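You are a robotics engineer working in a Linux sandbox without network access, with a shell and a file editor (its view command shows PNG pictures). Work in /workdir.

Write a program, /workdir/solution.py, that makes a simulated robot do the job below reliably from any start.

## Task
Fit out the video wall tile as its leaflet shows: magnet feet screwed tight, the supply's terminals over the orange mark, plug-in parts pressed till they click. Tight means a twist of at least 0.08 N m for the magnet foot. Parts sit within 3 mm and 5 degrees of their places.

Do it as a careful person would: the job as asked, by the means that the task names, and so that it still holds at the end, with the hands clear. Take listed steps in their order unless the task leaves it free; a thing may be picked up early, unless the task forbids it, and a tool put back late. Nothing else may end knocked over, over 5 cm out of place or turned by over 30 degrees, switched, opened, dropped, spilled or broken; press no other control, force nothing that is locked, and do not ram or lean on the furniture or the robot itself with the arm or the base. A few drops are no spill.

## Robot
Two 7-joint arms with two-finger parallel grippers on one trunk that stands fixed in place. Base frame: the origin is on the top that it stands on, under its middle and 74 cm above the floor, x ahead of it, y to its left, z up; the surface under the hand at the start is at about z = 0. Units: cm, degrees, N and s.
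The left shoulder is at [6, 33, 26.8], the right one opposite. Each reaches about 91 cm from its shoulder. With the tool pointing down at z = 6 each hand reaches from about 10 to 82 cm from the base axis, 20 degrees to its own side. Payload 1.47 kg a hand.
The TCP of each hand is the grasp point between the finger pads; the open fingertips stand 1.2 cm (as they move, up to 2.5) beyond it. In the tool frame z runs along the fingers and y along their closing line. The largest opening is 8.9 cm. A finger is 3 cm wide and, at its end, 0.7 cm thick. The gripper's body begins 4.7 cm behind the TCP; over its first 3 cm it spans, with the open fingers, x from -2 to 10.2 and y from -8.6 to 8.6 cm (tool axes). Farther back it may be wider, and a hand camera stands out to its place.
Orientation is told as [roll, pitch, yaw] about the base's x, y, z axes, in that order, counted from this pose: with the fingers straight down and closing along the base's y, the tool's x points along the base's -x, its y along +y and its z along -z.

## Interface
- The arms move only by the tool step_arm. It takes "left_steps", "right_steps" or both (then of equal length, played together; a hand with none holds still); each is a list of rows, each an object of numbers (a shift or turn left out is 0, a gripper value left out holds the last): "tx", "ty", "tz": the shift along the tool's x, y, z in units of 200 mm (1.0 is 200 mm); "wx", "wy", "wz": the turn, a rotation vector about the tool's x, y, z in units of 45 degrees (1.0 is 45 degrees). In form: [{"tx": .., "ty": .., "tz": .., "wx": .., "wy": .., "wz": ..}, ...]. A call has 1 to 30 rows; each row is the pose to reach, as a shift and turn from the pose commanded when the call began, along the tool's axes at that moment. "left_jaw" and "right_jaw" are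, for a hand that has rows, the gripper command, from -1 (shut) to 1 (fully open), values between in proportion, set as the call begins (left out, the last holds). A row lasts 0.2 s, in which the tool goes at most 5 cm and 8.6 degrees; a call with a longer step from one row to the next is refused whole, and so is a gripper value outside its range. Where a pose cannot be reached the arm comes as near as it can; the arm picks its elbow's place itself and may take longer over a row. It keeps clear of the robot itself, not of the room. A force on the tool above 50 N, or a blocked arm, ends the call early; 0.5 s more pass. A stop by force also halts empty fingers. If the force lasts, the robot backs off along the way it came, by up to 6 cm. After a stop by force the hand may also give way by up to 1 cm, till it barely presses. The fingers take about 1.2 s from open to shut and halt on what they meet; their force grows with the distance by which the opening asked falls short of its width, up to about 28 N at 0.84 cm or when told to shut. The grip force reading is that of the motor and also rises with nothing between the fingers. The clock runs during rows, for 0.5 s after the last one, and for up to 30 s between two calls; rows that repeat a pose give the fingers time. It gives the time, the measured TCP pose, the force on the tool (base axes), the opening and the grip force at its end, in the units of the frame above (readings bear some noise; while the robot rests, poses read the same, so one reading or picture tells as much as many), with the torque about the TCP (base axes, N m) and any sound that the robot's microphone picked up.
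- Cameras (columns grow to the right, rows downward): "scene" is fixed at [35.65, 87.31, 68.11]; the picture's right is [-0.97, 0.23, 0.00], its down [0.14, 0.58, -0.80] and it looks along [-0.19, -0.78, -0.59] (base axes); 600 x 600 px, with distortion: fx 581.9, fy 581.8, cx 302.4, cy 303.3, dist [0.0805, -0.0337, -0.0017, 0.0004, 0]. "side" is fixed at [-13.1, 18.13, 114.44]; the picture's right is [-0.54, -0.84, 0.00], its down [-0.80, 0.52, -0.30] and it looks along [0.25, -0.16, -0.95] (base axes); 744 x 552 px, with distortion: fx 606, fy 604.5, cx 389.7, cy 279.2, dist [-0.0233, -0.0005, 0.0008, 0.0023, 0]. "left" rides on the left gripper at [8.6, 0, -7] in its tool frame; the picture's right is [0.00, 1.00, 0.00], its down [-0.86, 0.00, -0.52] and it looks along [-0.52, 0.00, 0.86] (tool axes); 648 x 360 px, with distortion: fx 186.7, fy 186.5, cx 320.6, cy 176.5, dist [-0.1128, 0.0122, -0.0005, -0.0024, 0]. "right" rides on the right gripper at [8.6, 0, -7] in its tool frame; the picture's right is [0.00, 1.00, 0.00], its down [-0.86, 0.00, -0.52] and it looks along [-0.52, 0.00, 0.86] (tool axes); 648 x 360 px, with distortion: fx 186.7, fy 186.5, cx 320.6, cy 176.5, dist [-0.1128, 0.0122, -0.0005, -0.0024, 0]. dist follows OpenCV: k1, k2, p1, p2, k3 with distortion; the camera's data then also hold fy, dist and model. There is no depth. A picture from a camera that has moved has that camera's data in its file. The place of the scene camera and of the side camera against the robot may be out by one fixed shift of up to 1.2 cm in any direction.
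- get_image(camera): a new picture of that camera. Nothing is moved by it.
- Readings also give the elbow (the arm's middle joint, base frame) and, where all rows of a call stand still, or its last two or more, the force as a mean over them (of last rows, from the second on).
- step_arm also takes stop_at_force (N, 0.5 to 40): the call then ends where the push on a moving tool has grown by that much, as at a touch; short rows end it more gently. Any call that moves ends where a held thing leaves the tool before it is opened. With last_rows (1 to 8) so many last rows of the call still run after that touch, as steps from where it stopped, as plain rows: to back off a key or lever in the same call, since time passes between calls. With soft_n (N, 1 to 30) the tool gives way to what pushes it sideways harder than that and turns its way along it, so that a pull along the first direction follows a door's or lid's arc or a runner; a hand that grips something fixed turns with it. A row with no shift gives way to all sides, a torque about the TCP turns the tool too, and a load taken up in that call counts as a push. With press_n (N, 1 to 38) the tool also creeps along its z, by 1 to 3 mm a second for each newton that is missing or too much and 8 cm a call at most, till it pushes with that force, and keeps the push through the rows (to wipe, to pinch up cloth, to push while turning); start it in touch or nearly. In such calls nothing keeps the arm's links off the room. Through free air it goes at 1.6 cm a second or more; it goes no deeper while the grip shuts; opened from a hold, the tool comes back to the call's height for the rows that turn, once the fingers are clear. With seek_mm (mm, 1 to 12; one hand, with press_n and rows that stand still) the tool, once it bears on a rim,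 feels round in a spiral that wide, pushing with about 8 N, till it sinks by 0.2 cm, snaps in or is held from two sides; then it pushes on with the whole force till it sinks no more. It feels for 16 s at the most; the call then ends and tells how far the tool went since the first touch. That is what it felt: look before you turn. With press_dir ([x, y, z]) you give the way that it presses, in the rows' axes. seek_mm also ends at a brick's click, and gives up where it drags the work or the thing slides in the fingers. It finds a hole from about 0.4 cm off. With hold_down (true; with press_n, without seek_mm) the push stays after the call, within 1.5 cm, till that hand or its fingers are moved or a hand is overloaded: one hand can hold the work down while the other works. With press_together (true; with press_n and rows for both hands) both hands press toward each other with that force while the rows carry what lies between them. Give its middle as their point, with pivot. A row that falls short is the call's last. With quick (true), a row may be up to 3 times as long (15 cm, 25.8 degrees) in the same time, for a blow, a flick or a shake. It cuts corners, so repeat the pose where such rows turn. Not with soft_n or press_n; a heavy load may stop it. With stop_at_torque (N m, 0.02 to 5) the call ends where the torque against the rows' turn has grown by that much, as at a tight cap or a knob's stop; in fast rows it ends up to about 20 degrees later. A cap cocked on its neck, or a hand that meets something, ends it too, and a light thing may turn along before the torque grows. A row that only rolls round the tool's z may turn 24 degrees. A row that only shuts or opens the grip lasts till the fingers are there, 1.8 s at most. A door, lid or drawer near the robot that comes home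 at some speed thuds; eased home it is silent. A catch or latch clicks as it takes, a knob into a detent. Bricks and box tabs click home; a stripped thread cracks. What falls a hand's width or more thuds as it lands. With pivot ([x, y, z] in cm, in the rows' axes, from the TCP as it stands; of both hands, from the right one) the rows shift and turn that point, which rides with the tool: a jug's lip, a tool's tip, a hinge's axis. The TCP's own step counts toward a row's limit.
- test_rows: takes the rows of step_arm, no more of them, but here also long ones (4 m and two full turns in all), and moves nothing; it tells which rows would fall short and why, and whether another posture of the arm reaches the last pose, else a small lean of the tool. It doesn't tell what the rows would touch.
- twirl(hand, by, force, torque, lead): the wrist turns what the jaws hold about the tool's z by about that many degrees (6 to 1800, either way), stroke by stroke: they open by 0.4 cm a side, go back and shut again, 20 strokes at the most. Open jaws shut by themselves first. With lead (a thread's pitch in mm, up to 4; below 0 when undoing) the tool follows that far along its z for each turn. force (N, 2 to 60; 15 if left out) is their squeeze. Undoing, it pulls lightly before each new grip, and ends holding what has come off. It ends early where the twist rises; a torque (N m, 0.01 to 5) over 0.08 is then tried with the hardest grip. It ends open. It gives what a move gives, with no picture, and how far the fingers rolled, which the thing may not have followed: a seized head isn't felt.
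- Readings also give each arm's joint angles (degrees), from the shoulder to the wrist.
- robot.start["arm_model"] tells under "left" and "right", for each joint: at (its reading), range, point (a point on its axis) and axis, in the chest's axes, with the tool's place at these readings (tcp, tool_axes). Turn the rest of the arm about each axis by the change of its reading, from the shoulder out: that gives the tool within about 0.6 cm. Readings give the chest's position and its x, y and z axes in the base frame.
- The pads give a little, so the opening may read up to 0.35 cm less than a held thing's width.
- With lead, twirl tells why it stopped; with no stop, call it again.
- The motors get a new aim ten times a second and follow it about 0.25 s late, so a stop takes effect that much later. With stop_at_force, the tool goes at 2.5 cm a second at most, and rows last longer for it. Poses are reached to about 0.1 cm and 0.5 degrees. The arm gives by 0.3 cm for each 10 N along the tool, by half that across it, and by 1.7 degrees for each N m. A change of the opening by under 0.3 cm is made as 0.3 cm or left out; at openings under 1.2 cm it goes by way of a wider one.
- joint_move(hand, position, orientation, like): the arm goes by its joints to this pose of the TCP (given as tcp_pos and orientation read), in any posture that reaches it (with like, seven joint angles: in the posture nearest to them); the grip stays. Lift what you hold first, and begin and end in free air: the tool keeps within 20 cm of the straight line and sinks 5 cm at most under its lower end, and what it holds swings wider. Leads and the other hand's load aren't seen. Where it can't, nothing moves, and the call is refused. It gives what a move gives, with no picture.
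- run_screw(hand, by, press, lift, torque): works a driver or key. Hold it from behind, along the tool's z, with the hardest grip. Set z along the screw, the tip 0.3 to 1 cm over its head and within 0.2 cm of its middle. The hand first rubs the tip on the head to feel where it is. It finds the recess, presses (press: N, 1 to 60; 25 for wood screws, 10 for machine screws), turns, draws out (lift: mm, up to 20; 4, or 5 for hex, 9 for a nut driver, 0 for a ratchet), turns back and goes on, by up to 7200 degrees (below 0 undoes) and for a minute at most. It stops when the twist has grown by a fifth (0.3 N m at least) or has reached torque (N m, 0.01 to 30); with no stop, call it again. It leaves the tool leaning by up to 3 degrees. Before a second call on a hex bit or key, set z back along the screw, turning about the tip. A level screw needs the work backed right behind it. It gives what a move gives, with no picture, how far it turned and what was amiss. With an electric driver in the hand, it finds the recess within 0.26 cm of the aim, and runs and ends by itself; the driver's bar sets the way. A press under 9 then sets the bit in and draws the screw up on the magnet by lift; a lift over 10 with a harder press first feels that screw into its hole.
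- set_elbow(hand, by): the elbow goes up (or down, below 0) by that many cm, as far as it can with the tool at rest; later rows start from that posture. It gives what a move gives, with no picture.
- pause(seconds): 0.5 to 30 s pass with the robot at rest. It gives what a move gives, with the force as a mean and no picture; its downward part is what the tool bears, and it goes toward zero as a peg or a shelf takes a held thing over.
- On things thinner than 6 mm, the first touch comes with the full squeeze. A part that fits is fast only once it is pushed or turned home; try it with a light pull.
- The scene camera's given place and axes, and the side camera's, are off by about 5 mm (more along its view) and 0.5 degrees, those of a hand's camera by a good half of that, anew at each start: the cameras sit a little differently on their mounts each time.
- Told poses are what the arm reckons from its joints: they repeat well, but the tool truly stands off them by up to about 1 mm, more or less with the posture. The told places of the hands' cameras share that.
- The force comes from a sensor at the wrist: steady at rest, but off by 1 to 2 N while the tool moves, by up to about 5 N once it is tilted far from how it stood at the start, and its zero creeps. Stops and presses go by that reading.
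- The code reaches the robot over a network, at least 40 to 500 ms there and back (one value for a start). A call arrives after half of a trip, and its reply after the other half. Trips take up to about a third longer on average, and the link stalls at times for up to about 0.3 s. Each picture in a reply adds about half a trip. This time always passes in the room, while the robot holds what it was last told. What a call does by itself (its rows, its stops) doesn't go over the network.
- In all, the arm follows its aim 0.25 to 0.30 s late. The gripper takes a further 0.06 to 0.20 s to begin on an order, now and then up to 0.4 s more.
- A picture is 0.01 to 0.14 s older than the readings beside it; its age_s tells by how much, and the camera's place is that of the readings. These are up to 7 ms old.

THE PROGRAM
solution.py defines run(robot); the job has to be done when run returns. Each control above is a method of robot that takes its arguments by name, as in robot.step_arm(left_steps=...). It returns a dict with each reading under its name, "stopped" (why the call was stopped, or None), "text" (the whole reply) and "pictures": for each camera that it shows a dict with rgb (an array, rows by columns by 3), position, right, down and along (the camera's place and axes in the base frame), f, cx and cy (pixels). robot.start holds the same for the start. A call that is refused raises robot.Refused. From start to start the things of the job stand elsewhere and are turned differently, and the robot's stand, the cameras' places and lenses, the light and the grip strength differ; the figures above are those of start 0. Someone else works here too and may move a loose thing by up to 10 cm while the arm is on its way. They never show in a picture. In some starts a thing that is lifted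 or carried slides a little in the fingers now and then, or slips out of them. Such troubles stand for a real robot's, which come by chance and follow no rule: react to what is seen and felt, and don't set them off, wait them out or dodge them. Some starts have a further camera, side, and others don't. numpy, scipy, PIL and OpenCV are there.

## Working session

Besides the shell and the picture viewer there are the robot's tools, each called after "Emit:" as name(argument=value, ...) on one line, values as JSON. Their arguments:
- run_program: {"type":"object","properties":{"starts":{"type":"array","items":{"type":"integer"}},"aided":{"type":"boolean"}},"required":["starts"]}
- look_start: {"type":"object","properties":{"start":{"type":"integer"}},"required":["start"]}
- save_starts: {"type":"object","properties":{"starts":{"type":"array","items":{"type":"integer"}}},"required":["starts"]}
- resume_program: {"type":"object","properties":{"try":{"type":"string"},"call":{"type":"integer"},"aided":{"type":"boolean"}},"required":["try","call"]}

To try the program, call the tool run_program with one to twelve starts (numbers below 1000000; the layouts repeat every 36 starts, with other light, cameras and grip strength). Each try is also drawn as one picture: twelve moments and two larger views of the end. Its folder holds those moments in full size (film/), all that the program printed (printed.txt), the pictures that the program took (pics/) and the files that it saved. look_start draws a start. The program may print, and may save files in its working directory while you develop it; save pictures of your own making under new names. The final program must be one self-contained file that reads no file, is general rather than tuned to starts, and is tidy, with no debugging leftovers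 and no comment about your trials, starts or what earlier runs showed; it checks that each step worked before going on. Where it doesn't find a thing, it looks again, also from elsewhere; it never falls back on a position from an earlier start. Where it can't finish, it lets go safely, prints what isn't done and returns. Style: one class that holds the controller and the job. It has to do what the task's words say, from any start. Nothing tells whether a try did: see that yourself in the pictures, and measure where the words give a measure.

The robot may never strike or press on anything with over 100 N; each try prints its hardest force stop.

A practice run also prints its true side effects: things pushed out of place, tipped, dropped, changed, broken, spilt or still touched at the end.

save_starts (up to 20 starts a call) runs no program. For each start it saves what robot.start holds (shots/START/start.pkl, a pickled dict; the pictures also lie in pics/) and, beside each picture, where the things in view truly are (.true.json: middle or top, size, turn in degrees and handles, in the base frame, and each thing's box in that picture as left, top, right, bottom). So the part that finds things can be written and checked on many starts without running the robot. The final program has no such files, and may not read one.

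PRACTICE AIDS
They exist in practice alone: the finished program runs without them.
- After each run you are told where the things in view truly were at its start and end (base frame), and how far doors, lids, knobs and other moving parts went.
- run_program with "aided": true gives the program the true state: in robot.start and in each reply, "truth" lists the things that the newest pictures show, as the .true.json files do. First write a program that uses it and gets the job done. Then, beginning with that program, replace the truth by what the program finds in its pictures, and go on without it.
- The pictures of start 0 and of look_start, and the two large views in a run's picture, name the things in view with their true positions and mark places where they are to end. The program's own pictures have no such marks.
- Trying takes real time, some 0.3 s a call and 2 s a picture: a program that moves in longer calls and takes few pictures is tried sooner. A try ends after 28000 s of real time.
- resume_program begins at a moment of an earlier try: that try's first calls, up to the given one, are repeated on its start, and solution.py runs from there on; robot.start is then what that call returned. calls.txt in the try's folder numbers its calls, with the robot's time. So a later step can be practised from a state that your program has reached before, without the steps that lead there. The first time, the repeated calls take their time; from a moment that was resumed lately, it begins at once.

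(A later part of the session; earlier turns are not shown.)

```bash
cd /workdir; sed -n 840,1250p solution.py
```

```text
    def robot_clearance(self, hand, joints, width=None, other=None):
        """Gap between an arm and itself and the other arm (at its present or at given joint angles)."""
        centres, radii, links = self.arm_spheres(hand, joints, width)
        outer, inner = links >= 5, links <= 2
        return np.minimum(
            self.arm_clearance(hand, joints, self.joints(OTHER[hand]) if other is None else other, width),
            sphere_gaps(centres[:, outer], radii[outer], centres[:, inner], radii[inner] + BERTH * (links[inner] == 0)))

    def best_clearance(self, hand, joints, width):
        """Gap between an arm and itself and the other arm once that has made way."""
        return self.robot_clearance(hand, joints, width, self.homes[OTHER[hand]][1])

    def room_clearance(self, hand, joints, blocks, width=None):
        """Gap between an arm and some blocks and the trunk."""
        centres, radii, links = self.arm_spheres(hand, joints, width)
        moving = links >= 3
        return np.minimum((box_distances(centres[:, moving], blocks) - (radii + (links < 7))[moving]).min(axis=1),
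                          sphere_gaps(centres[:, links >= 2], radii[links >= 2], TRUNK[:, :3], TRUNK[:, 3]))

    def clearance(self, hand, joints, blocks, width=None, other=None):
        return np.minimum(self.room_clearance(hand, joints, blocks, width),
                          self.robot_clearance(hand, joints, width, other))

    def room(self):
        """The wall behind the leaflet, the leaflet and the neighbour's work."""
        if self.tile is None:
            return [block(np.eye(4), (42, -200, 0), (200, 200, 27)), block(np.eye(4), (62, -200, 0), (200, 200, 200))]
        return [block(self.tile, (36.3, -200, 0), (200, 200, 200)),
                block(self.leaflet @ LEAFLET_LEAN, (-0.2, -21.2, 0), (0.6, 21.2, 30.8)),
                block(self.leaflet, (10, -17, 0), (20, 17, 17)), block(self.tile, (-10.9, 45.8, 0), (0, 57, 1.2)),
                block(self.tile, (-8, 49.5, 0), (8.5, 57, 3.5)), block(self.tile, (-25, 57.5, 0), (40, 200, 13)),
                block(self.tile, (14, 57.5, 0), (40, 200, 27))]

    def obstacles(self, table=3.0, tile=5.5):
        """What a travelling arm keeps away from, with the table and the tile taken to be so high."""
        blocks = self.room() + [block(np.eye(4), (-200, -200, -50), (200, 200, table))]
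        return blocks + ([] if self.tile is None else [block(self.tile, (-13.8, -13.8, 0), (13.8, 13.8, tile))])

    # ------------------------------------------------------------------ moving

    def joints(self, hand):
        return np.array(self.state[hand + "_joint angles"], float)

    def tool(self, hand):
        turn = Rotation.from_euler("xyz", self.state[hand + "_orientation"], degrees=True).as_matrix()
        return pose(self.state[hand + "_tcp_pos"], turn @ DOWN)

    def width(self, hand):
        return float(self.state[hand + "_width"])

    def force(self, hand):
        return np.array(self.state[hand + "_wrist_force"], float)

    def call(self, name, **arguments):
        self.state = getattr(self.robot, name)(**arguments)
        self.sounds += str(self.state.get("heard", ""))
        for hand, part in self.held.items():
            if part and (self.width(hand) < max(0.6 * part.width - 0.1, part.asked + 0.1)
                         or f"({hand} hand): the held thing left" in (self.state["stopped"] or "")):
                self.held[hand], self.slipped_at = None, self.tool(hand)[:3, 3]
                self.upset.append(part.kind.name)
                if np.linalg.norm(middle(part) - self.slipped_at * (1, 1, 0)) < 5:
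                    part.like, part.traced = 1.3, True
                    self.loose.append(part)
                # It may still dangle from the fingertips, and must not be carried off.
                self.set_jaws(hand, part.width + PLAY[2])
                raise Setback("it slipped out of the fingers")
        return self.state

    def rows(self, hand, goal, speed, turn_speed=7.5):
        """Rows of a straight move from the measured pose; speeds are per row."""
        step = inv(self.tool(hand)) @ goal
        shift, turn = step[:3, 3], Rotation.from_matrix(step[:3, :3]).as_rotvec(degrees=True)
        count = int(np.clip(np.ceil(max(np.linalg.norm(shift) / speed, np.linalg.norm(turn) / turn_speed)), 1, 28))
        values = np.r_[shift / 20, turn / 45]
        return [dict(zip(("tx", "ty", "tz", "wx", "wy", "wz"), map(float, values * row / count)))
                for row in range(1, count + 1)]

    def glide(self, hand, goal, speed=3.0, opening=None, **options):
        """A straight move; tells whether the tool arrived."""
        options[hand + "_steps"] = self.rows(hand, goal, speed)
        if opening is not None:
            options[hand + "_jaw"] = float(np.clip(2 * opening / OPEN - 1, -1, 1))
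        stopped = self.call("step_arm", **options)["stopped"]
        distance, angle = gap(self.tool(hand), goal)
        return not stopped and distance < 0.3 and angle < 2

    def can_glide(self, hand, *goals):
        steps = [self.rows(hand, goal, np.inf, np.inf)[-1] for goal in goals]
        return "fall short" not in self.robot.test_rows(**{hand + "_steps": steps})["text"]

    def set_jaws(self, hand, opening):
        self.call("step_arm", **{hand + "_steps": [{}], hand + "_jaw": float(np.clip(2 * opening / OPEN - 1, -1, 1))})

    def route(self, hand, start, goal, spread):
        """Postures to pass through on straight lines in joint space, or None."""
        blocks = self.obstacles()
        ends = self.clearance(hand, np.array([start, goal]), blocks)

        def clear(first, second):
            line = np.linspace(first, second, 3 + int(np.abs((second - first) * (1, 1, .5, .7, .4, .4, .2)).max() / 2.5))
            line = line[1:-1]
            tools = self.forward(hand, np.vstack([line, start, goal]))
            away = [np.linalg.norm(tools[:-2, :3, 3] - end[:3, 3], axis=1) for end in tools[-2:]]
            need = np.minimum.reduce([np.full(len(line), 2.2), ends[0] - 0.5 + 0.15 * away[0],
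                                      ends[1] - 0.5 + 0.15 * away[1]])
            return (all((self.clearance(hand, line[first_row::4], blocks) >= need[first_row::4]).all()
                        for first_row in range(min(4, len(line)))) and (tools[:-2, 2, 2] < 0.3).all())

        if not self.held[hand] and clear(start, goal):
            return [goal]
        seeds = np.linspace(start, goal, 5)
        straight = self.forward(hand, seeds)
        straight[:, :3, 3] = np.linspace(straight[0, :3, 3], straight[-1, :3, 3], 5)
        lifted, reached = self.inverse(hand, np.vstack([pose((0, 0, up)) @ straight for up in (2, 6, 14)]),
                                       np.vstack([seeds] * 3))
        share = self.random.uniform(-0.15, 1.15, (300 * spread, 1))
        extra = (start + share * (goal - start)
                 + self.random.normal(size=(len(share), 7)) * (22, 18, 6, 18, 12, 16, 50) * spread)
        limits = self.arms[hand].limits
        nodes = np.vstack([lifted[reached], self.homes[hand], np.clip(extra, limits[:, 0] + 12, limits[:, 1] - 8)])
        nodes = nodes[self.clearance(hand, nodes, blocks) > 2.2][:60 * spread]
        nodes = np.vstack([start, goal, nodes])
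        length = np.linalg.norm((nodes[:, None] - nodes) * (1, 1, 1, 1, .6, .6, .3), axis=2) + 25
        if self.held[hand]:
            heights = self.forward(hand, (nodes[:, None] + nodes).reshape(-1, 7) / 2)[:, 2, 3].reshape(length.shape)
            length += 15 * np.maximum(np.maximum(heights, heights.diagonal()) - 16, 0)
        chain = shortest(length, lambda first, second: clear(nodes[first], nodes[second]), 400 * spread)
        return chain and list(nodes[chain])

    def low_road(self, hand, path):
        """A path brought down to just over what lies below, so that a part that slips does not fall far; or None."""
        line = path[:1]
        for node in path[1:]:
            length = max(gap(*self.forward(hand, [line[-1], node]))[0] / 6, np.abs(node - line[-1]).max() / 45)
            line += list(np.linspace(line[-1], node, 5 + 4 * int(length))[1:])
        tools, sinking = self.forward(hand, line), np.abs(np.array(line)[:, 5]) > 20
        outlines = [carry(thing.place, thing.body.corners) for thing in self.holders + self.fitted + self.loose]
        blocks = self.obstacles(0, 2.3) + [block(pose((0, 0, -1.1)), points.min(0), points.max(0)) for points in outlines]
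        while sinking.any():
            joints, reached = self.inverse(hand, pose((0, 0, -0.5)) @ tools[sinking], np.array(line)[sinking])
            sinking[sinking] = reached & (self.clearance(hand, joints, blocks) > 2)
            tools[sinking, 2, 3] -= 0.5
        tools[:, 2, 3] = ndimage.maximum_filter(tools[:, 2, 3], 9)
        joints, reached = self.inverse(hand, tools, line)
        safe = self.clearance(hand, joints, blocks) > np.minimum(self.clearance(hand, line, blocks), 2) - 0.5
        return ((reached & safe).all() and self.follow(hand, joints[::4], path[-1], blocks)
                or self.follow(hand, path[:-1], path[-1], blocks))

    def follow(self, hand, road, goal, blocks):
        """The postures in which a held part goes along a road to a goal, or None.

        A foot is carried aslant, so that it falls on its side if it slips and does not come down on its stud.
        """
        part, stages = self.held[hand], [[node] for node in road]
        for stage in stages if part.kind.joint == "screwed" else ():
            options, reached = self.leanings(hand, stage[0], LEANS)
            stage += list(options[reached & (self.elbow_room(hand, options, blocks) > 1.5)])
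        nodes = np.vstack([self.joints(hand), goal, *stages])
        number = np.r_[0, len(road) - 1, np.repeat(range(len(road)), [len(stage) for stage in stages])]
        apart = np.abs(number[:, None] - number)
        effort = np.abs((nodes[:, None] - nodes) * (1, 1, 1, 1, .6, .6, .3)).max(2) + 12 + 20 * apart
        first, second = np.nonzero((apart < 2) & (effort < 100))
        upright = (self.forward(hand, (nodes[first] + nodes[second]) / 2) @ part.in_hand)[:, 2, 2]
        length = np.where(apart < 2, 9 * effort, np.inf)
        length[first, second] = effort[first, second] * np.interp(upright, (0.55, 0.75, 1), (1, 4, 5))

        def clear(*leg):
            gaps = self.clearance(hand, np.linspace(*nodes[list(leg)], 2 + int(effort[leg] / 6)), blocks)
            return gaps.min() > min(gaps[0], gaps[-1], 2) - 0.8

        chain = shortest(length + 12 * self.strain(nodes), clear, 80)
        return chain and list(nodes[chain])

    def leanings(self, hand, joints, directions):
        """Postures that turn the axis of a held foot along some directions, the higher the more it leans."""
        in_hand = self.held[hand].in_hand
        place = self.forward(hand, joints)[0] @ in_hand
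        leans = np.arccos(np.clip([place[2, 2], *directions[:, 2]], -1, 1))
        turns = [rot(np.cross(place[:3, 2], axis), np.degrees(np.arccos(min(place[:3, 2] @ axis, 1))))
                 for axis in directions]
        tools = [pose(place[:3, 3] + 1.9 * (lean - leans[0]) * Z, turn @ place[:3, :3])
                 for lean, turn in zip(leans[1:], turns)]
        options, reached = self.inverse(hand, tools @ inv(in_hand), [joints] * len(tools))
        return options, reached & (np.abs(options - joints).max(1) < 110)

    def elbow_room(self, hand, joints, blocks):
        """The clearance of some postures, counting a wider berth round the robot."""
        return np.minimum(self.room_clearance(hand, joints, blocks), self.robot_clearance(hand, joints) - 2.5)

    def hop(self, hand, first, second, goal=None):
        """Goes by the joints, in halves where the tool would swing wide.

        A short stretch that the robot refuses is tried as a straight move.
        """
        line, span = self.forward(hand, np.linspace(first, second, 9)), np.abs(second - first).max()
        places, halfway, goal = line[:, :3, 3], (first + second) / 2, line[-1] if goal is None else goal
        swing = np.linalg.norm(places - np.linspace(places[0], places[-1], 9), axis=1).max()
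        if swing < 12 and places[:, 2].min() > places[[0, -1], 2].min() - 3:
            try:
                self.call("joint_move", hand=hand, position=goal[:3, 3].tolist(), orientation=orientation(goal),
                          like=second.tolist())
            except self.robot.Refused:
                if span >= 20:
                    return self.hop(hand, first, halfway) and self.hop(hand, halfway, second, goal)
                if not self.can_glide(hand, goal):
                    return False
                self.glide(hand, goal, 2)
            return not self.state["stopped"] and gap(self.tool(hand), goal)[0] < 1
        return self.hop(hand, first, halfway) and self.hop(hand, halfway, second, goal)

    def travel(self, hand, joints, goal=None):
        """Takes an arm to a posture through free air; tells whether it got there."""
        start, part = self.joints(hand), self.held[hand]
        if part and part.kind.joint == "screwed" and part.in_hand[2, 2] < -0.9:
            # The way is planned for the foot upright; it is leant over along that way afterwards.
            upright, reached = self.leanings(hand, start, Z[None])
            start = upright[0] if reached[0] and self.elbow_room(hand, upright, self.room())[0] > 0 else start
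        if part and self.forward(hand, start)[0, 2, 2] < -0.65:
            start = self.inverse(hand, self.forward(hand, start) @ LOW_HOVER, [start])[0][0]
        path = self.route(hand, start, joints, 1) or self.route(hand, start, joints, 2)
        if path and part:
            path = (self.low_road(hand, [start] + path)
                    or self.glide(hand, self.forward(hand, start)[0], 1, stop_at_force=12) and path)
        if path and all(self.hop(hand, self.joints(hand), node, goal if node is path[-1] else None) for node in path):
            return True
        self.failed[hand].append(joints)
        return False

    def waits_at(self, hand):
        """The home posture that an arm is in, if any."""
        return [home for home in self.homes[hand] if np.abs(self.joints(hand) - home).max() < 14]

    def send_home(self, hand, home):
        return np.abs(self.joints(hand) - home).max() < 14 or self.travel(hand, home)

    def go(self, hand, joints, goal=None, home=None):
        """Travels once the other arm has made way; if that one is shut in, this one makes way first."""
        other = OTHER[hand]
        lower = self.inverse(hand, self.forward(hand, joints) @ inv(HOVER), [joints])[0]
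        homes = self.waits_at(other) + list(self.homes[other]) if home is None else [home]
        home = max(homes, key=lambda home: min(self.arm_clearance(hand, np.vstack([joints, lower]), home).min(), 5))
        return ((self.send_home(other, home) or self.send_home(hand, self.homes[hand][0]) and self.send_home(other, home))
                and self.travel(hand, joints, goal))

    # ------------------------------------------------------------------ looking

    def read_camera(self, hand):
        picture = self.robot.get_image(camera=hand)["pictures"][hand]
        optics = dict(focal=np.array([picture["f"], picture["fy"]]), centre=np.array([picture["cx"], picture["cy"]]),
                      lens=picture["dist"], size=np.array(picture["rgb"].shape[1::-1]))
        return Record(optics=optics, mount=MOUNT, gain=np.ones(3), frames=[], table=[])

    def viewpoint(self, hand, joints, other, tool=None):
        """A hand camera's place and what hides things from it, with the arms in the given postures."""
        tool, width = (self.forward(hand, joints)[0], OPEN) if tool is None else (tool, self.width(hand))
        own, own_radii, links = self.arm_spheres(hand, joints, OPEN)
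        far, far_radii, far_links = self.arm_spheres(OTHER[hand], other, OPEN)
        beyond_fingers = (far_links < 7) | (far_radii > 2.2)
        balls = np.vstack([np.c_[own[0], own_radii][links < 6], np.c_[far[0], far_radii][beyond_fingers], TRUNK])
        screens = [(gripper_shape(width), tool),
                   (gripper_shape(self.width(OTHER[hand])), self.forward(OTHER[hand], other)[0])]
        if self.leaflet is not None:
            screens.append((LEAFLET, self.leaflet @ LEAFLET_LEAN))
        return Record(hand=hand, joints=joints, other=other, tool=tool, camera=tool @ self.cameras[hand].mount,
                      screens=screens, balls=balls, **self.cameras[hand].optics)

    def take_picture(self, hand):
        self.call("pause", seconds=0.5)
        return self.robot.get_image(camera=hand)["pictures"][hand]["rgb"]

    def see(self, hand):
        rgb = cv2.GaussianBlur(np.float32(self.take_picture(hand)), (0, 0), 0.5)
        if self.width(hand) > OPEN - 0.05 and len(self.cameras[hand].frames) < 8:
            self.calibrate(hand, rgb)
        view = self.viewpoint(hand, self.joints(hand), self.joints(OTHER[hand]), self.tool(hand))
        view.rgb, view.tones = rgb, self.develop(hand, rgb)
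        return view

    def see_again(self, old):
        """A picture with both arms as they stood for an earlier one, which is developed anew to match it; or None."""
        if not self.go(old.hand, old.joints, old.tool, old.other):
            return None
        self.set_jaws(old.hand, OPEN)
        view = self.see(old.hand)
        old.camera, old.tones = old.tool @ self.cameras[old.hand].mount, self.develop(old.hand, old.rgb)
        return view

    def develop(self, hand, rgb):
        """A picture's tones, exposed so that the table has its usual brightness."""
        rgb = rgb * np.float32(self.cameras[hand].gain)
        some = rgb[10:290:4, 80:570:4].reshape(-1, 3)
        table = some[is_table(tone(some))]
        return tone(rgb * (sum(PALETTE["table"]) / np.percentile(table.sum(1), 60) if len(table) > 400 else 1))

    def calibrate(self, hand, rgb):
        """Takes a camera's colour balance from the table and its seat on the hand from the open fingers."""
        camera = self.cameras[hand]
        camera.frames.append(rgb)
        middle = rgb[20:190:3, 150:500:3].reshape(-1, 3)
        camera.table += list(middle[is_table(tone(middle))])
        if len(camera.table) > 200:
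            camera.gain = PALETTE["table"] / np.median(camera.table, axis=0)
        view = self.viewpoint(hand, self.joints(hand), self.joints(OTHER[hand]), np.eye(4))
        view.camera, view.screens, view.balls = MOUNT, [], np.zeros((0, 4))
        view.tones = tone(np.mean(camera.frames, axis=0) * camera.gain)
        pads, support = align(OPEN_PADS, np.eye(4), [view], (0.3, 0.3, 0.3, 0, 0, 0),
                              reaches=(12, 8, 5, 3, 2, 1.5))
        if support > 0.7:
            camera.mount = inv(pads) @ MOUNT

    def calibrate_both(self):
        """Lets a camera that has hardly been used look at the table, so that it is calibrated before it guides a grasp."""
        for hand, camera in self.cameras.items():
            views = []
            for side in (1, 0.6, 1.2, 0.8, 0.4):
                if len(camera.frames) < 2 or camera.mount is MOUNT:
                    views += filter(None, [self.look_at((32, side * self.arms[hand].points[0, 1], 0), 30, [hand], views)])

    def look_at(self, point, distance, hands=HANDS, unlike=()):
        """A picture of a point from as steeply above as can be; with unlike, from another side than those views."""
        point, options = np.array(point, float), []
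        back = pose(-carry(MOUNT, distance * unit((0, -0.36, 1))))
        tools = np.array([pose(point, rot("z", yaw) @ rot("x", roll) @ rot("y", -lean) @ DOWN) @ back
                          for yaw in range(0, 360, 30)
                          for lean, roll in ((-8, 0), (10, 0), (28, 0), (-28, 0), (0, 25), (0, -25))])
        sights = unit((tools @ MOUNT)[:, :3, 3] - point)
        slant = np.degrees(np.arccos(sights[:, 2])) / 15
        for view in unlike:
            apart = np.degrees(np.arccos(np.clip(sights @ unit(view.camera[:3, 3] - point), -1, 1)))
            slant += np.maximum(35 - apart, 0) / 5
        for hand in hands:
            joints, reached = self.postures(hand, tools)
            room = np.minimum(self.room_clearance(hand, joints, self.obstacles(), OPEN),
                              self.best_clearance(hand, joints, OPEN))
            cost = slant + self.strain(joints) + np.abs(joints - self.joints(hand)).max(1) / 150
            cost += 4 * self.failures_near(hand, joints) + np.maximum(3 - room, 0)
            cost += (not self.waits_at(OTHER[hand])) + (self.arm_clearance(hand, joints, self.homes[OTHER[hand]][0]) < 6)
            options += [(cost[index], hand, joints[index]) for index in np.flatnonzero(reached & (room > 1.5))]
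        around = point + [(0, 0, 0), (1.5, 0, 0), (-1.5, 0, 0), (0, 1.5, 0), (0, -1.5, 0)]
        options = [(cost + 3 * (~shown).sum(), hand, joints)
                   for cost, hand, joints in sorted(options, key=lambda option: option[0])[:40]
                   for shown in [visible(self.viewpoint(hand, joints, self.homes[OTHER[hand]][1]), around)] if shown[0]]
        for _, hand, joints in sorted(options, key=lambda option: option[0])[:20]:
            if self.go(hand, joints):
                if self.width(hand) < OPEN - 0.05:
                    self.set_jaws(hand, OPEN)
                return self.see(hand)
        return None

    # ------------------------------------------------------------------ finding things

    def find_tile(self):
        """Finds the tile from high up, then measures it and the leaflet from near."""
        for spot in ((32, -15), (32, -40), (32, 10), (32, -65), (32, 35), (50, -15), (15, -15)):
            view = self.look_at((*spot, 0), 44)
            for find in search(scan(view, [], spot, 90), TILE_REST, 0.45)[:2] if view else []:
                near = self.look_at(carry(find.place, (-4, 0, 2)), 30) or view
                place, support = align(TILE, find.place, [near], (1, 1, 0, 0, 0, 6), reaches=(8, 6, 4, 3, 2, 1.5))
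                if support > 0.45:
                    face, support = align(LEAFLET, place @ pose((15.9, 0, 0)) @ LEAFLET_LEAN, [near, view],
                                          (1.5, 1.5, 0, 0, 0, 2), reaches=(12, 8, 5, 3, 2))
                    self.tile, self.leaflet = place, face @ inv(LEAFLET_LEAN)
                    return
        raise Setback("the tile is not to be found")

    def fixed_things(self):
        return [Record(body=TILE, place=self.tile), Record(body=FIXTURE, place=self.tile),
                Record(body=LEAFLET_STAND, place=self.leaflet)] + self.fitted

    def ground_things(self):
        return self.fixed_things() + self.holders

    def on_bench(self, points):
        """Which points lie over this job's part of the table."""
        local = carry(inv(self.tile), points)
        posts = np.min([np.linalg.norm((points - arm.points[0])[:, :2], axis=1) for arm in self.arms.values()], axis=0)
        return ((points[:, 0] > -4.8) & (local[:, 0] < 36) & (local[:, 1] > -56) & (local[:, 1] < 52)
                & (np.abs(local[:, :2]).max(1) > 12.5) & (posts > 6.5))

    def on_bench_or_tile(self, points):
        return self.on_bench(points) | (np.abs(carry(inv(self.tile), points)[..., :2]).max(-1) < 16)

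    def rests_of(self, *kinds):
        return [rest for made in kinds for rest in made.rests + made.fallen * (made.name in self.upset)]

    def detect(self, looks, size, rests, known, least, within=None):
        """The things in squares of some views. What explains most of a picture is believed first."""
        finds, believed = [], []
        for view, centre in looks:
            patch = scan(view, known, centre, size, within or self.on_bench)
            finds += [find for rest in rests for find in search(patch, rest, min(least, 0.42))]
        for find in sorted(finds, key=lambda find: -find.gain):
            ray = middle(find) + np.outer(np.arange(-2, 3, 0.4), unit(find.view.camera[:3, 3] - middle(find)))
            if (box_distances(ray, blocks_of(believed)).min() > 0.3 and box_distances(middle(find), self.room()) > 0.2
                    and all(np.linalg.norm(middle(find) - middle(thing)) > 1.5 for thing in believed)):
                find.place = align(find.body, find.place, [find.view], (0.4, 0.4, 0, 0, 0, 8), reaches=(3, 2, 1.5))[0]
                find.like = likeness(find.view, find.body, find.place, known)
                if find.like > least:
                    believed.append(find)
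        return believed

    def detect_parts(self, looks, size, sought=None):
        """The parts in some views. For one that has fallen, the tile is searched too and less likeness will do."""
        known = self.ground_things()
        finds = self.detect(looks, size, self.rests_of(*filter(self.free_seats, PARTS)), known, 0.56)
        if sought and sought.name in self.upset:
            others = known + [find for find in finds if find.kind is not sought]
            faint = self.detect(looks, size, self.rests_of(sought), others, 0.33, self.on_bench_or_tile)
            finds += [find for find in faint if box_distances(middle(find), blocks_of(finds)) > 1
                      and box_distances(middle(find), blocks_of(self.fitted)) > 0]
```

```bash
cd /workdir; sed -n 1250,1690p solution.py
```

```text
                      and box_distances(middle(find), blocks_of(self.fitted)) > 0]
            for find in self.in_seats(sought):
                find.like = max(likeness(view, find.body, find.place, known) for view, _ in looks)
                finds += [find] if find.like > 0.45 else []
        return self.discount(finds)

    def in_seats(self, made):
        """Parts of a kind as they would stand loose in the mouths of its free sockets."""
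        return [Record(kind=made, rest=made.rests[0], body=made.body, like=1.9, traced=True, seat=seat,
                       place=pose((0, 0, 0.6 * made.rim)) @ self.tile @ seat) for seat in self.free_seats(made)]

    def others(self, part):
        """The loose parts beside one: of each kind the likeliest finds, as many as are still to be fitted."""
        finds = [thing for thing in sorted(self.loose, key=lambda thing: -thing.like)
                 if thing is not part and thing.like > 0.5]
        return [thing for made in PARTS for thing in
                [thing for thing in finds if thing.kind is made][:max(len(self.free_seats(made)) - (part.kind is made), 0)]]

    def discount(self, finds):
        """Lowers the belief in finds where a closer look has shown nothing before."""
        for find, (made, point) in itertools.product(finds, self.phantoms):
            find.like *= 0.8 if find.kind is made and np.linalg.norm((middle(find) - point)[:2]) < 1.5 else 1
        return sorted(finds, key=lambda find: -find.like)

    def find_holders(self, looks):
        """Takes the best match for each holder; one found earlier stays unless the new match is nearly as good."""
        known = self.fixed_things()
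        finds = [find for view, centre in looks for patch in [scan(view, known, centre, 44, self.on_bench)]
                 for rest in self.rests_of(*HOLDERS) for find in search(patch, rest, 0.6)]
        for find in finds:
            find.place, support = align(find.body, find.place, [find.view], (1, 1, 0, 0, 0, 8), reaches=(8, 5, 3, 2, 1.5))
            find.like = support + likeness(find.view, find.body, find.place, known)
        ranked = sorted(self.holders + finds, key=lambda find: find.like - 0.2 * any(find is old for old in self.holders))
        self.holders = list({holder.kind.name: holder for holder in ranked if holder.like > 1.2}.values())

    def survey(self, spots, sought=None):
        """Looks at spots given in the tile's frame and notes all that lies about."""
        points = [carry(self.tile, (*spot, 0)) for spot in spots]
        looks = [(view, point) for point in points for view in [self.look_at(point, 30)] if view]
        self.find_holders(looks)
        traced = [thing for thing in self.loose if getattr(thing, "traced", False) and thing.like > 0.6]
        finds = [find for find in self.detect_parts(looks, 44, sought)
                 if box_distances(middle(find), blocks_of(traced)) > 0]
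        self.loose, self.album = traced + finds, self.album or looks

    def trace(self, made, near):
        """Takes pictures of the first survey again: what has turned up since may be a part that has got lost."""
        added, finds = self.fitted + [thing for thing in self.loose if thing.kind is not made and thing.like > 1], []
        for old, point in sorted(self.album, key=lambda look: np.linalg.norm(look[1] - near)):
            view = self.see_again(old)
            if view:
                patch = since(old, scan(view, self.ground_things() + added, point, 44, self.on_bench_or_tile), added)
                fresh = [find for rest in self.rests_of(made) for find in search(patch, rest, 0.2)]
                for find in fresh:
                    find.like, find.traced = find.score * (1 + unit(view.camera[:3, 3] - middle(find))[2]), True
                finds += self.discount(fresh)
            if max((find.like for find in finds), default=0) > 1.4:
                break
        traced = []
        for find in sorted(finds, key=lambda find: -find.like):
            if len(traced) < 2 and box_distances(middle(find), blocks_of(traced)) > 1.5:
                traced.append(find)
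        self.loose = traced + [thing for thing in self.loose
                               if thing.kind is not made or box_distances(middle(thing), blocks_of(traced)) > 1]

    def examine(self, thing):
        """Finds a part anew in near views, and how it rests. One that was traced is sure to be near its spot."""
        first = self.look_at(middle(thing), 19) or self.look_at(middle(thing), 27) or self.look_at(middle(thing), 38)
        if first is None:
            thing.like -= 0.3
            raise Setback("no camera gets a view of it")
        traced, finds = getattr(thing, "traced", False), self.detect_parts([(first, middle(thing))], 30, thing.kind)
        finds = [find for find in finds if np.linalg.norm((middle(find) - middle(thing))[:2]) < 13]
        thing.like = likeness(first, thing.body, thing.place, self.ground_things()) - 0.15
        part = min([thing] + [find for find in finds if find.kind is thing.kind],
                   key=lambda find: np.linalg.norm((middle(find) - middle(thing))[:2]) - (4 if traced else 30) * find.like)
        finds = [part] + [find for find in finds if box_distances(middle(find), blocks_of([part])) > 0.3]
        self.loose = [find for find in finds if find is not part] + [
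            old for old in self.loose if old is not thing and box_distances(middle(old), blocks_of(finds)) > 0.7]
        views = [first]
        for _ in range(2):
            view = self.look_at(middle(part), 17, [first.hand], views) or self.look_at(middle(part), 20, unlike=views)
            views += [view] if view else []
            fit = self.measure(part, views)
            if fit.score > 1.35 and not fit.tilted or fit.score < 0.7:
                break
        if fit.score < 1.05 - 0.2 * traced - 0.01 * self.setbacks:
            self.phantoms.append((part.kind, middle(part)))
            raise Setback("it is not where it was thought to be")
        part.rest, part.body, part.place, part.tilted = fit.rest, fit.rest.body, fit.place, fit.tilted
        part.like, part.traced, part.score = 0.8 - 0.02 * self.setbacks, traced, fit.score
        self.loose = [part] + [thing for thing in self.loose
                               if box_distances(carry(thing.place, thing.body.core), blocks_of([part])).min() > 0]
        return part

    def height_over_holder(self, rest, place):
        """How far a part is above where a holder would bear it, on its top or in a hole; infinite beside the holders."""
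        if box_distances(carry(place, rest.body.middle) * (1, 1, 0) + 0.6 * Z, blocks_of(self.holders)) > -0.3:
            return np.inf
        height = carry(place, rest.body.corners)[:, 2].min() - 1.3
        return min(height, height + rest.kind.rim * (rest is rest.kind.rests[0]), key=abs)

    def measure(self, part, views):
        """Tries each way that a part may rest against some views; gives the one that fits best."""
        known, solid = self.ground_things() + self.others(part), blocks_of(self.fixed_things()[:2] + self.holders)
        solid += self.room()

        def tried(rest, place, freedom, tilted=False):
            place, support = align(rest.body, place, views, freedom, place[:3, :3] if tilted else np.eye(3),
                                   (7, 5, 3, 2, 1.5) if tilted else (5, 3, 2, 1.5))
            drop = self.height_over_holder(rest, place) if place[2, :3] @ rest.pose[2, :3] > 0.98 else np.inf
            if abs(drop) < 0.6:
                place, support = align(rest.body, pose(-sight * drop / sight[2]) @ place, views,
                                       np.multiply(freedom, (1, 1, 0, 0, 0, 1)), reaches=(3, 2, 1.5))
            looks = np.mean([likeness(view, rest.body, place, known) for view in views])
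            points = carry(place, rest.body.points)
            on_table = abs(points[:, 2].min()) < 0.05
            borne = points[:, 2].min() > -0.3 and box_distances(points - (0, 0, 0.45), blocks_of(known)).min() < 0
            core = carry(place, rest.body.core)
            buried = box_distances(core, solid).min() < -0.05
            impossible = (box_distances(core, blocks_of(self.fitted)).min() < -0.05
                          or box_distances(core.mean(0), solid) < -0.1)
            return Record(rest=rest, place=place, tilted=tilted,
                          score=support + looks - 0.06 * tilted - 0.3 * (not (borne or on_table and not tilted))
                          - 0.4 * buried - impossible)

        sight = views[0].camera[:3, 3] - middle(part)
        lowest = carry(part.place, part.body.corners)[:, 2].min()
        places = [pose(sight * (height - lowest) / sight[2]) @ part.place for height in np.arange(0, lowest + 3, 0.3)]
        likeliest = max(places, key=lambda place: likeness(views[-1], part.body, place, known))
        trials = [tried(rest, place @ inv(part.rest.pose) @ flat(0, 0, 0, yaw) @ rest.pose,
                        (0.4, 0.4, rise, 0, 0, 12 if rest.period else 0))
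                  for place, rise in ((places[0], 0), (likeliest, 0.3)) for rest in self.rests_of(part.kind)
                  for yaw in range(0, rest.period or 1, 90 if rest is part.rest or part.rest.period else 30)]
        best = max(trials, key=lambda trial: trial.score)
        trials += [tried(best.rest, best.place @ pose(shift * X), (0.4, 0.4, 0.1, 0, 0, 5))
                   for shift in (-1.6, -0.8, 0.8, 1.6) if part.body.radius > 3.5]
        trials.sort(key=lambda trial: -trial.score)
        leans = [np.eye(3)] + [rot(axis, angle) for axis in "xy" for angle in (-35, -17, 17, 35)]
        freedom = (0.4, 0.4, 0.4, 10, 10, 0 if len(part.kind.turns) > 2 else 10)
        for level in trials[:1 if trials[0].score > 1.45 else 3]:
            centre = pose(carry(level.place, level.rest.body.middle), (level.place @ inv(level.rest.pose))[:3, :3])
            for lean in leans[:1 if trials[0].score > 1.45 else None]:
                place = centre @ pose(turn=lean) @ inv(centre) @ level.place
                sunk = min(carry(place, level.rest.body.corners)[:, 2].min(), 0)
                trial = tried(level.rest, pose(-sight * sunk / sight[2]) @ place, freedom, True)
                trials += [trial] if gap(trial.place, level.place)[1] > 4 else []
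        best = max(trials, key=lambda trial: trial.score)
        return best

    # ------------------------------------------------------------------ planning

    def surroundings(self, point, part, within=16):
        """The blocks that a hand at work on a part near a point has to keep off."""
        things = self.ground_things() + self.others(part)
        return self.room() + [item for item in blocks_of(things) if box_distances(point, [item]) < within]

    def hand_gaps(self, tools, openings, blocks):
        """Gaps between the empty hand, at some poses and openings, and some blocks or the table."""
        gaps = np.zeros(len(tools))
        for opening in set(openings):
            balls, chosen = self.hand_spheres(None, opening), openings == opening
            centres = balls[:, :3] @ tools[chosen, :3, :3].transpose(0, 2, 1) + tools[chosen, None, :3, 3]
            room = np.minimum(box_distances(centres, blocks), centres[..., 2] + 0.7) - balls[:, 3]
            gaps[chosen] = np.where((centres[..., 2] - balls[:, 3]).min(1) > 0, room.min(1), -1)
        return gaps

    def approaches(self, part, place, choices, hands=HANDS, besides=(), turns=None):
        """The ways to come down on a part at a place with some grasps, the best first. besides: things yet to come."""
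        pairs = [(grasp, turn @ grasp.pose) for grasp in choices for turn in turns or part.kind.turns]
        pairs = [pair for pair in pairs if (place @ pair[1])[2, 2] < -0.65]
        if not pairs:
            return []
        tools, widths = place @ np.array([pair[1] for pair in pairs]), np.array([pair[0].width for pair in pairs])
        blocks, ways = self.surroundings(place[:3, 3], part) + blocks_of(besides), []
        tall = [item for item in self.room() if box_distances(place[:3, 3], [item]) < 20]
        shut = self.hand_gaps(tools, widths, blocks)
        worth = np.array([np.minimum.reduce(
            [shut, np.full(len(tools), 0.3 * play), self.hand_gaps(tools, widths + play, blocks)]
            + [self.hand_gaps(tools @ pose((0, 0, -up)), widths + play, tall) for up in (2, 4, 6) if tall])
            for play in PLAY])
        free = np.flatnonzero(worth.max(0) > -0.02 * np.clip(self.setbacks - 1, 1, 9))
        missed = sum((np.linalg.norm(tools[free, :3, 3] - tool[:3, 3], axis=1) < 0.6)
                     & (np.abs(tools[free, :3, 1] @ tool[:3, 1]) > 0.95) for tool in self.misses)
        screwing = part.kind.joint == "screwed" and any(gap(place, self.tile @ seat)[0] < 1 for seat in part.kind.seats)
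        for hand in hands if len(free) else ():
            low, reached = self.postures(hand, tools[free], LOW_FLIPS if screwing else FLIPS)
            high, also = self.inverse(hand, tools[free] @ HOVER, low)
            own, room = np.min([(self.best_clearance(hand, joints, 4), self.room_clearance(hand, joints, self.room(), 4))
                                for joints in (low, high)], axis=0)
            cost = (np.maximum(self.strain(low), self.strain(high)) + np.maximum(2.5 - room, 0) + 6 * (room < 0.3)
                    + (1 + 0.3 * self.setbacks) * np.maximum(2 - own, 0) ** 2
                    + np.interp(worth[:, free].max(0), (-0.2, 0, 0.45), (10, 2.7, 0))
                    + np.degrees(np.arccos(-tools[free, 2, 2].clip(-1, 1))) / 15
                    + 4 * self.failures_near(hand, high) + 3 * missed)
            if screwing:
                # The wrist needs room to turn on, and has less where it is flipped over.
                cost += np.maximum(np.sign(self.arms[hand].axes[6, 2]) * low[:, 6], 0) / 80 + 4 * (np.abs(low[:, 4]) > 90)
            for row in np.flatnonzero(reached & also & (room > -0.2) & (own > -0.6) & (np.abs(high - low).max(1) < 35)):
                grasp, turned = pairs[free[row]]
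                ways.append(Record(hand=hand, grasp=grasp, pose=turned, joints=high[row], cost=cost[row] + grasp.cost,
                                   opening=grasp.width + PLAY[worth[:, free[row]].argmax()]))
        return sorted(ways, key=lambda way: way.cost)

    def plan(self, part, aside=False):
        """How to take a part up, and how it is then fitted or where it is laid down first; or None."""
        def meant_to(*uses):
            return [grasp for grasp in part.kind.grasps if grasp.use in uses]

        def straight(place):
            plans = [Record(way=way, fit=fit, relay=None, cost=way.cost + fit.cost)
                     for way in self.approaches(part, place, meant_to("fit", "give"))[:60] for fit in fits
                     if (fit.grasp is way.grasp and fit.hand == way.hand
                         or way.grasp.use == "give" and fit.hand != way.hand and not fit.grasp.cost)]
< truncated lines 215-218 >
... self.approaches(part, self.tile @ seat, meant_to("fit"))[::-1]}.values())
        best, least = straight(part.place), min((fit.cost for fit in fits), default=0)
        best.cost += np.inf if aside else 8 * part.tilted
        takes = self.approaches(part, part.place, meant_to("move", "give")) if best.cost > least + 4 else []
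        takes = sorted({(way.hand, id(way.grasp)): way for way in takes[::-1]}.values(), key=lambda way: way.cost)[:12]
        # A foot topples when it is stood on the table, so it goes to its socket however it is held.
        topples = part.kind.joint == "screwed" and part.rest is not part.kind.rests[1] and part.rest.pose[2, 2] > 0
        for way, seat in itertools.product(takes[:8] * bool(topples), self.free_seats(part.kind)):
            for fit in self.approaches(part, self.tile @ seat, [way.grasp], [way.hand])[:1]:
                if way.cost + fit.cost + 2 < best.cost:
                    best = Record(way=way, fit=fit, relay=None, cost=way.cost + fit.cost + 2)
        for place in self.free_places(part) if takes and not (topples and np.isfinite(best.cost)) else ():
            later = straight(place).cost
            for put in self.approaches(part, place, [way.grasp for way in takes]) if later < least + 3 else []:
                way = next((way for way in takes if way.hand == put.hand and way.grasp is put.grasp), None)
                if way and way.cost + put.cost + later + 2 < best.cost:
                    best = Record(way=way, relay=place, cost=way.cost + put.cost + later + 2)
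            if best.cost < takes[0].cost + takes[0].grasp.cost + least + 4:
                break
        return best if np.isfinite(best.cost) else None

    def free_places(self, part):
        """Poses on the open table where a part may be laid down as it rests now, the handiest first."""
        points = np.array([(x, y, 0.0) for x in range(6, 62, 2) for y in range(-60, 50, 2)])
        turns = [flat(0, 0, 0, yaw) @ part.rest.pose for yaw in range(0, part.rest.period or 1, 45)]
        points = points[self.on_bench(points) & (carry(inv(self.tile), points)[:, 1] < 38)]
        outlines = points[:, None, None] + np.array([carry(turn, part.kind.balls[:, :3]) for turn in turns]) * (1, 1, 0)
        things = self.ground_things() + self.others(part)
        reaches = np.array([np.linalg.norm(outlines - arm.points[0] * (1, 1, 0), axis=-1) for arm in self.arms.values()])
        room = np.minimum.reduce([box_distances(outlines + (0, 0, 0.3), self.room() + blocks_of(things)),
                                  reaches.min(0) - 10,
                                  np.linalg.norm(outlines, axis=-1) - 7]).min(-1) - part.kind.balls[0, 3]
        cost = np.where(room > 1, np.abs(reaches.mean(-1) - 42).sum(0) / 10 - np.minimum(room, 5), np.inf)
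        for _ in range(8):
            best = cost.min(1).argmin()
            for turn in np.argsort(cost[best]):
                if np.isfinite(cost[best, turn]):
                    yield pose(points[best]) @ turns[turn]
            cost[np.linalg.norm(points - points[best], axis=1) < 8] = np.inf

    def shoves(self, part):
        """Ways to move a part with the shut fingertips to where it has more room: from behind, or dragged by its top."""
        centre, outline = middle(part), carry(part.place, part.body.points)
        lowest, blocks = outline[:, 2].min(), self.surroundings(centre, part, 30)
        floor = next((level for level in (0, 2.4) if abs(lowest - level) < 0.35), lowest)
        outline[:, 2] += floor - lowest
        walls = [(to_box, half) for to_box, half in blocks
                 if inv(to_box)[2, 3] + np.abs(to_box[:3, 2]) @ half > floor + 0.3]
        posts = np.array([arm.points[0] for arm in self.arms.values()] + [np.zeros(3)])[:, :2]
        column, lengths = centre + np.outer(np.arange(2, 14, 2), Z), np.r_[0:8, 8:26:2]
        ring = [(*centre[:2], floor + 0.6) + rot("z", yaw) @ X * (part.body.radius + 1.5) for yaw in range(0, 360, 20)]

        def room(shift):
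            """The gap round the part, and how open it lies to a hand from above and from the sides."""
            from_posts = np.linalg.norm((outline + shift)[:, None, :2] - posts, axis=-1).min()
            around = min(box_distances(outline + shift, walls).min(), from_posts - 6.5)
            above = min(around, box_distances(column + shift, walls).min() - 3, from_posts - 7.5, 4)
            return around, above + 5 * np.mean(box_distances(ring + shift, walls) > 0.3)

        options = []
        for yaw in range(0, 360, 30):
            place = flat(*centre[:2], floor, yaw)
            shifts = np.outer(lengths, place[:3, 0])
            around, gains = np.array([room(shift) for shift in shifts]).T
            possible = (lengths > 0) & (np.minimum.accumulate(around) > min(around[0], 0) - 0.15)
            possible &= (floor > 2) | self.on_bench(centre + shifts + 4 * place[:3, 0])
            gains = 4 * np.tanh((gains - gains[0]) / 4) + 0.3 * np.minimum(lengths, 3) - 0.02 * lengths
            gains[~possible] = -np.inf
            own = carry(inv(place), outline)
            crest = own[own[:, 2] > own[:, 2].max() - 0.1].mean(0)
            tips = [tip for turn in PRODS for tip in prods(turn, own[:, 0].min(), crest)]
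            ways = self.approaches(part, place, tips, turns=[np.eye(4)]) if gains.max() > -0.5 else []
            if ways:
                paths = np.array([pose(shift) @ place @ way.pose for way in ways for shift in shifts])
                gaps = self.hand_gaps(paths, np.zeros(len(paths)), blocks).reshape(len(ways), -1)
                worth = np.where(np.minimum.accumulate(gaps, axis=1) > -0.03, gains, -np.inf)
                costs = np.array([way.cost for way in ways]) - 4 * worth.max(1)
                for rank in np.argsort(costs)[:min(12, np.isfinite(costs).sum())]:
                    way, row = ways[rank], worth[rank]
                    row[~self.can_sweep(way, paths.reshape(len(ways), -1, 4, 4)[rank])] = -np.inf
                    options.append(Record(way=way, place=place, shift=shifts[row.argmax()], cost=way.cost - 4 * row.max()))
        return sorted((option for option in options if option.cost < option.way.cost + 2), key=lambda option: option.cost)

    def can_sweep(self, way, tools):
        """For each of a row of poses, whether the shut hand gets that far."""
        joints, reached = self.inverse(way.hand, tools, [way.joints] * len(tools))
        own = self.best_clearance(way.hand, joints, 0)
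        return np.logical_and.accumulate(reached & (own > min(own[0], 1.5) - 0.05)
                                         & (np.abs(joints - joints[0]).max(1) < 60))

    def meeting(self, giver, fit):
        """Postures in which one hand holds its part out and the other can take it as it is to be fitted."""
        part, taker = self.held[giver], OTHER[giver]
        takes = [part.in_hand @ turn @ fit.grasp.pose for turn in part.kind.turns]
        across = min(abs(take[1, 1]) for take in takes) + 0.05
        takes = [take for take in takes if abs(take[1, 1]) < across]
        toward = 90 if giver == "right" else -90
        turns = [rot("z", toward + yaw) @ rot("y", -lean) @ DOWN @ rot("z", spin)
                 for yaw in range(-60, 61, 20) for lean in (30, 45, 60, 75, 90) for spin in range(0, 360, 90)]
        points = np.array(list(itertools.product((18, 24, 30, 38, 46), range(-24, 25, 8), (9, 12, 15))))
        over_tile = np.clip(17 - np.abs(carry(inv(self.tile), points)[:, :2]).max(1), 0, 4) / 3
        extras = over_tile + np.abs(points[:, 1]) / 40 + points[:, 2] / 4
        on_stud = 2 * (part.kind.joint == "screwed")
        pairs = [(pose(point, turn) @ pose(-part.in_hand[:3, 3]), take,
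                  extra + on_stud * (turn[2] @ part.in_hand[:3, 2] > 0.6))
                 for turn in turns for take in takes
                 if (turn @ take[:3, 2])[2] < 0.1 for point, extra in zip(points, extras)]
        pairs = [pairs[index] for index in self.random.permutation(len(pairs))[:1500]]
        gives, takes, cost = (np.array(values) for values in zip(*pairs))
        giving, reached = self.postures(giver, gives)
        taking, also = self.postures(taker, gives @ takes @ STAND_OFF[0])
        closed, near = self.inverse(taker, gives @ takes, taking)
        kept = np.flatnonzero(reached & also & near & (np.abs(closed - taking).max(1) < 25))
        width, blocks = fit.grasp.width + PLAY[0], self.obstacles()
        room = np.minimum.reduce([self.room_clearance(giver, giving[kept], blocks),
                                  self.clearance(taker, taking[kept], blocks, width, giving[kept]),
                                  self.robot_clearance(giver, giving[kept], None, taking[kept]),
                                  self.room_clearance(taker, closed[kept], blocks, width)])
        cost = (cost[kept] + self.strain(giving[kept]) + self.strain(taking[kept]) + self.strain(closed[kept])
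                + np.maximum(3 - room, 0) + np.where(room > 1, 0, np.inf))
        return [Record(give=gives[kept[row]], take=takes[kept[row]], giving=giving[kept[row]], taking=taking[kept[row]],
                       cost=cost[row]) for row in np.argsort(cost)[:6] if np.isfinite(cost[row])]

    # ------------------------------------------------------------------ handling

    def reach(self, way, place):
        """Brings a hand to where it waits before it comes down on a place."""
        goal = place @ way.pose
        if not self.go(way.hand, way.joints, goal @ (LOW_HOVER if self.held[way.hand] else HOVER)):
            raise Setback("there is no free way for the arm")
        if not self.can_glide(way.hand, goal @ pose((0, 0, -3)), goal):
            self.failed[way.hand].append(way.joints)
            self.misses.append(goal)
            raise Setback("the arm cannot come down there")

    def grasp(self, hand, part, grasp, in_hand, anyhow=False):
        """Closes in on a part, stopping at a touch, and shuts the fingers on it. anyhow: another hold will do too."""
        start, goal, opening = self.tool(hand), part.place @ inv(in_hand), self.width(hand)
        self.failed[hand].append(self.joints(hand))
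        self.glide(hand, goal @ pose((0, 0, max((inv(goal) @ start)[2, 3], -4.5))))
        if self.glide(hand, goal, 0.35, stop_at_force=5):
            self.set_jaws(hand, 0)
            as_meant = abs(self.width(hand) - grasp.width + 0.05) < min(0.3, 0.5 * grasp.width)
            if as_meant or anyhow and 0.7 < self.width(hand) < opening - 0.3:
                self.upset += [] if as_meant else [part.kind.name]
                self.loose = [thing for thing in self.loose if thing is not part]
                short = (inv(self.tool(hand)) @ goal)[:3, 3] * (1, 0, 1)
                self.held[hand], part.in_hand, part.width = part, pose(short) @ in_hand, self.width(hand)
                part.centred, part.asked = grasp.use == "fit", 0
                self.failed[hand].pop()
                if part.kind.joint == "screwed" and part.width > 1.7:
                    # Fingers that shut all the way would pinch a slipping foot by its rim and shoot it off.
                    part.asked = part.width - 0.35
                    self.set_jaws(hand, part.asked)
                return
            self.set_jaws(hand, opening)
        self.glide(hand, start)
        self.upset.append(part.kind.name)
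        self.misses.append(goal)
        raise Setback("the fingers did not get hold of it")

    def let_go(self, hand, place, opening):
        """Leaves the held part at a place and draws the hand back."""
        part, self.held[hand] = self.held[hand], None
        part.place, part.like, part.traced = place, 2, True
        self.loose.append(part)
        self.set_jaws(hand, opening)
        self.glide(hand, self.tool(hand) @ HOVER, 1.5)

    def tip_foot(self, hand):
        """Leans a foot over as it leaves the table, as far as there is room; gives the tool's pose."""
        blocks = self.obstacles(0, 0) + self.surroundings(self.tool(hand)[:3, 3], self.held[hand])
        options, reached = self.leanings(hand, self.joints(hand), LEANS)
        room = np.minimum.accumulate((reached * self.elbow_room(hand, options, blocks)).reshape(3, -1)).ravel()
        cost = 15 * LEANS[:, 2] + self.strain(options) + np.abs(options - self.joints(hand)).max(1) / 40
        if room.max() > 0.2:
            best = np.where(room > 0.2, cost, np.inf).argmin()
            now, then = self.forward(hand, [self.joints(hand), options[best]])
            self.glide(hand, self.tool(hand) @ inv(now) @ then, 0.4, stop_at_force=9)
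        return self.tool(hand)

    def lift(self, hand):
        """Raises the held part gently, once it is out from under the leaflet; leaves it where it is if it is caught."""
        part, start = self.held[hand], self.tool(hand)
        corners = carry(inv(self.leaflet) @ start @ part.in_hand, part.body.points)
        behind = corners[(corners[:, 0] > -0.5) & (corners[:, 0] > corners[:, 2] / 2 - 0.8), 1]
        if len(behind) and np.abs(behind).min() < 22.5:
            start = pose(self.leaflet[:3, 1] * np.sign(behind[0]) * (23 - np.abs(behind).min()) + (0, 0, 0.15)) @ start
            self.glide(hand, start, 0.2, stop_at_force=5)
        place = start @ part.in_hand
        if part.kind.joint == "screwed" and place[2, 3] < 2 and place[2, 2] > 0.9:
            start = self.tip_foot(hand)
        raised = pose((0, 0, 1.3)) @ start
        self.glide(hand, raised, 0.2, stop_at_force=8)
        if self.state["stopped"] and start[2, 3] < 9:
            self.failed[hand].append(self.joints(hand))
            self.upset.append(part.kind.name)
            self.let_go(hand, start @ part.in_hand, part.width + PLAY[2])
            raise Setback("it is caught")
        self.glide(hand, raised @ pose((0, 0, -2)), 0.5, stop_at_force=12)

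    def take(self, part, way, anyhow):
        """Makes sure from right above that a part is still there, and lifts it."""
        hand = way.hand
        self.set_jaws(hand, way.opening)
        self.reach(way, part.place)
        view = self.see(hand)
        place, support = align(part.body, part.place, [view], (0.3, 0.3, 0, 0, 0, 4 if part.rest.period else 0))
        like = likeness(view, part.body, place, self.ground_things())
        if max(like, support - 0.15) < 0.45 - 0.04 * self.setbacks:
            self.upset.append(part.kind.name)
            raise Setback("it is no longer where it was")
        part.place = place
        self.grasp(hand, part, way.grasp, inv(way.pose), anyhow)
        self.lift(hand)

    def ways_down(self, hand, place):
        """The ways to bring a held part to a place."""
        part = self.held[hand]
        return self.approaches(part, place, [Record(width=part.width, cost=0, pose=inv(part.in_hand))], [hand])

    def put_down(self, hand, first=()):
        """Lays a held part on the open table, in one of some poses if that can be done."""
        part = self.held[hand]
```

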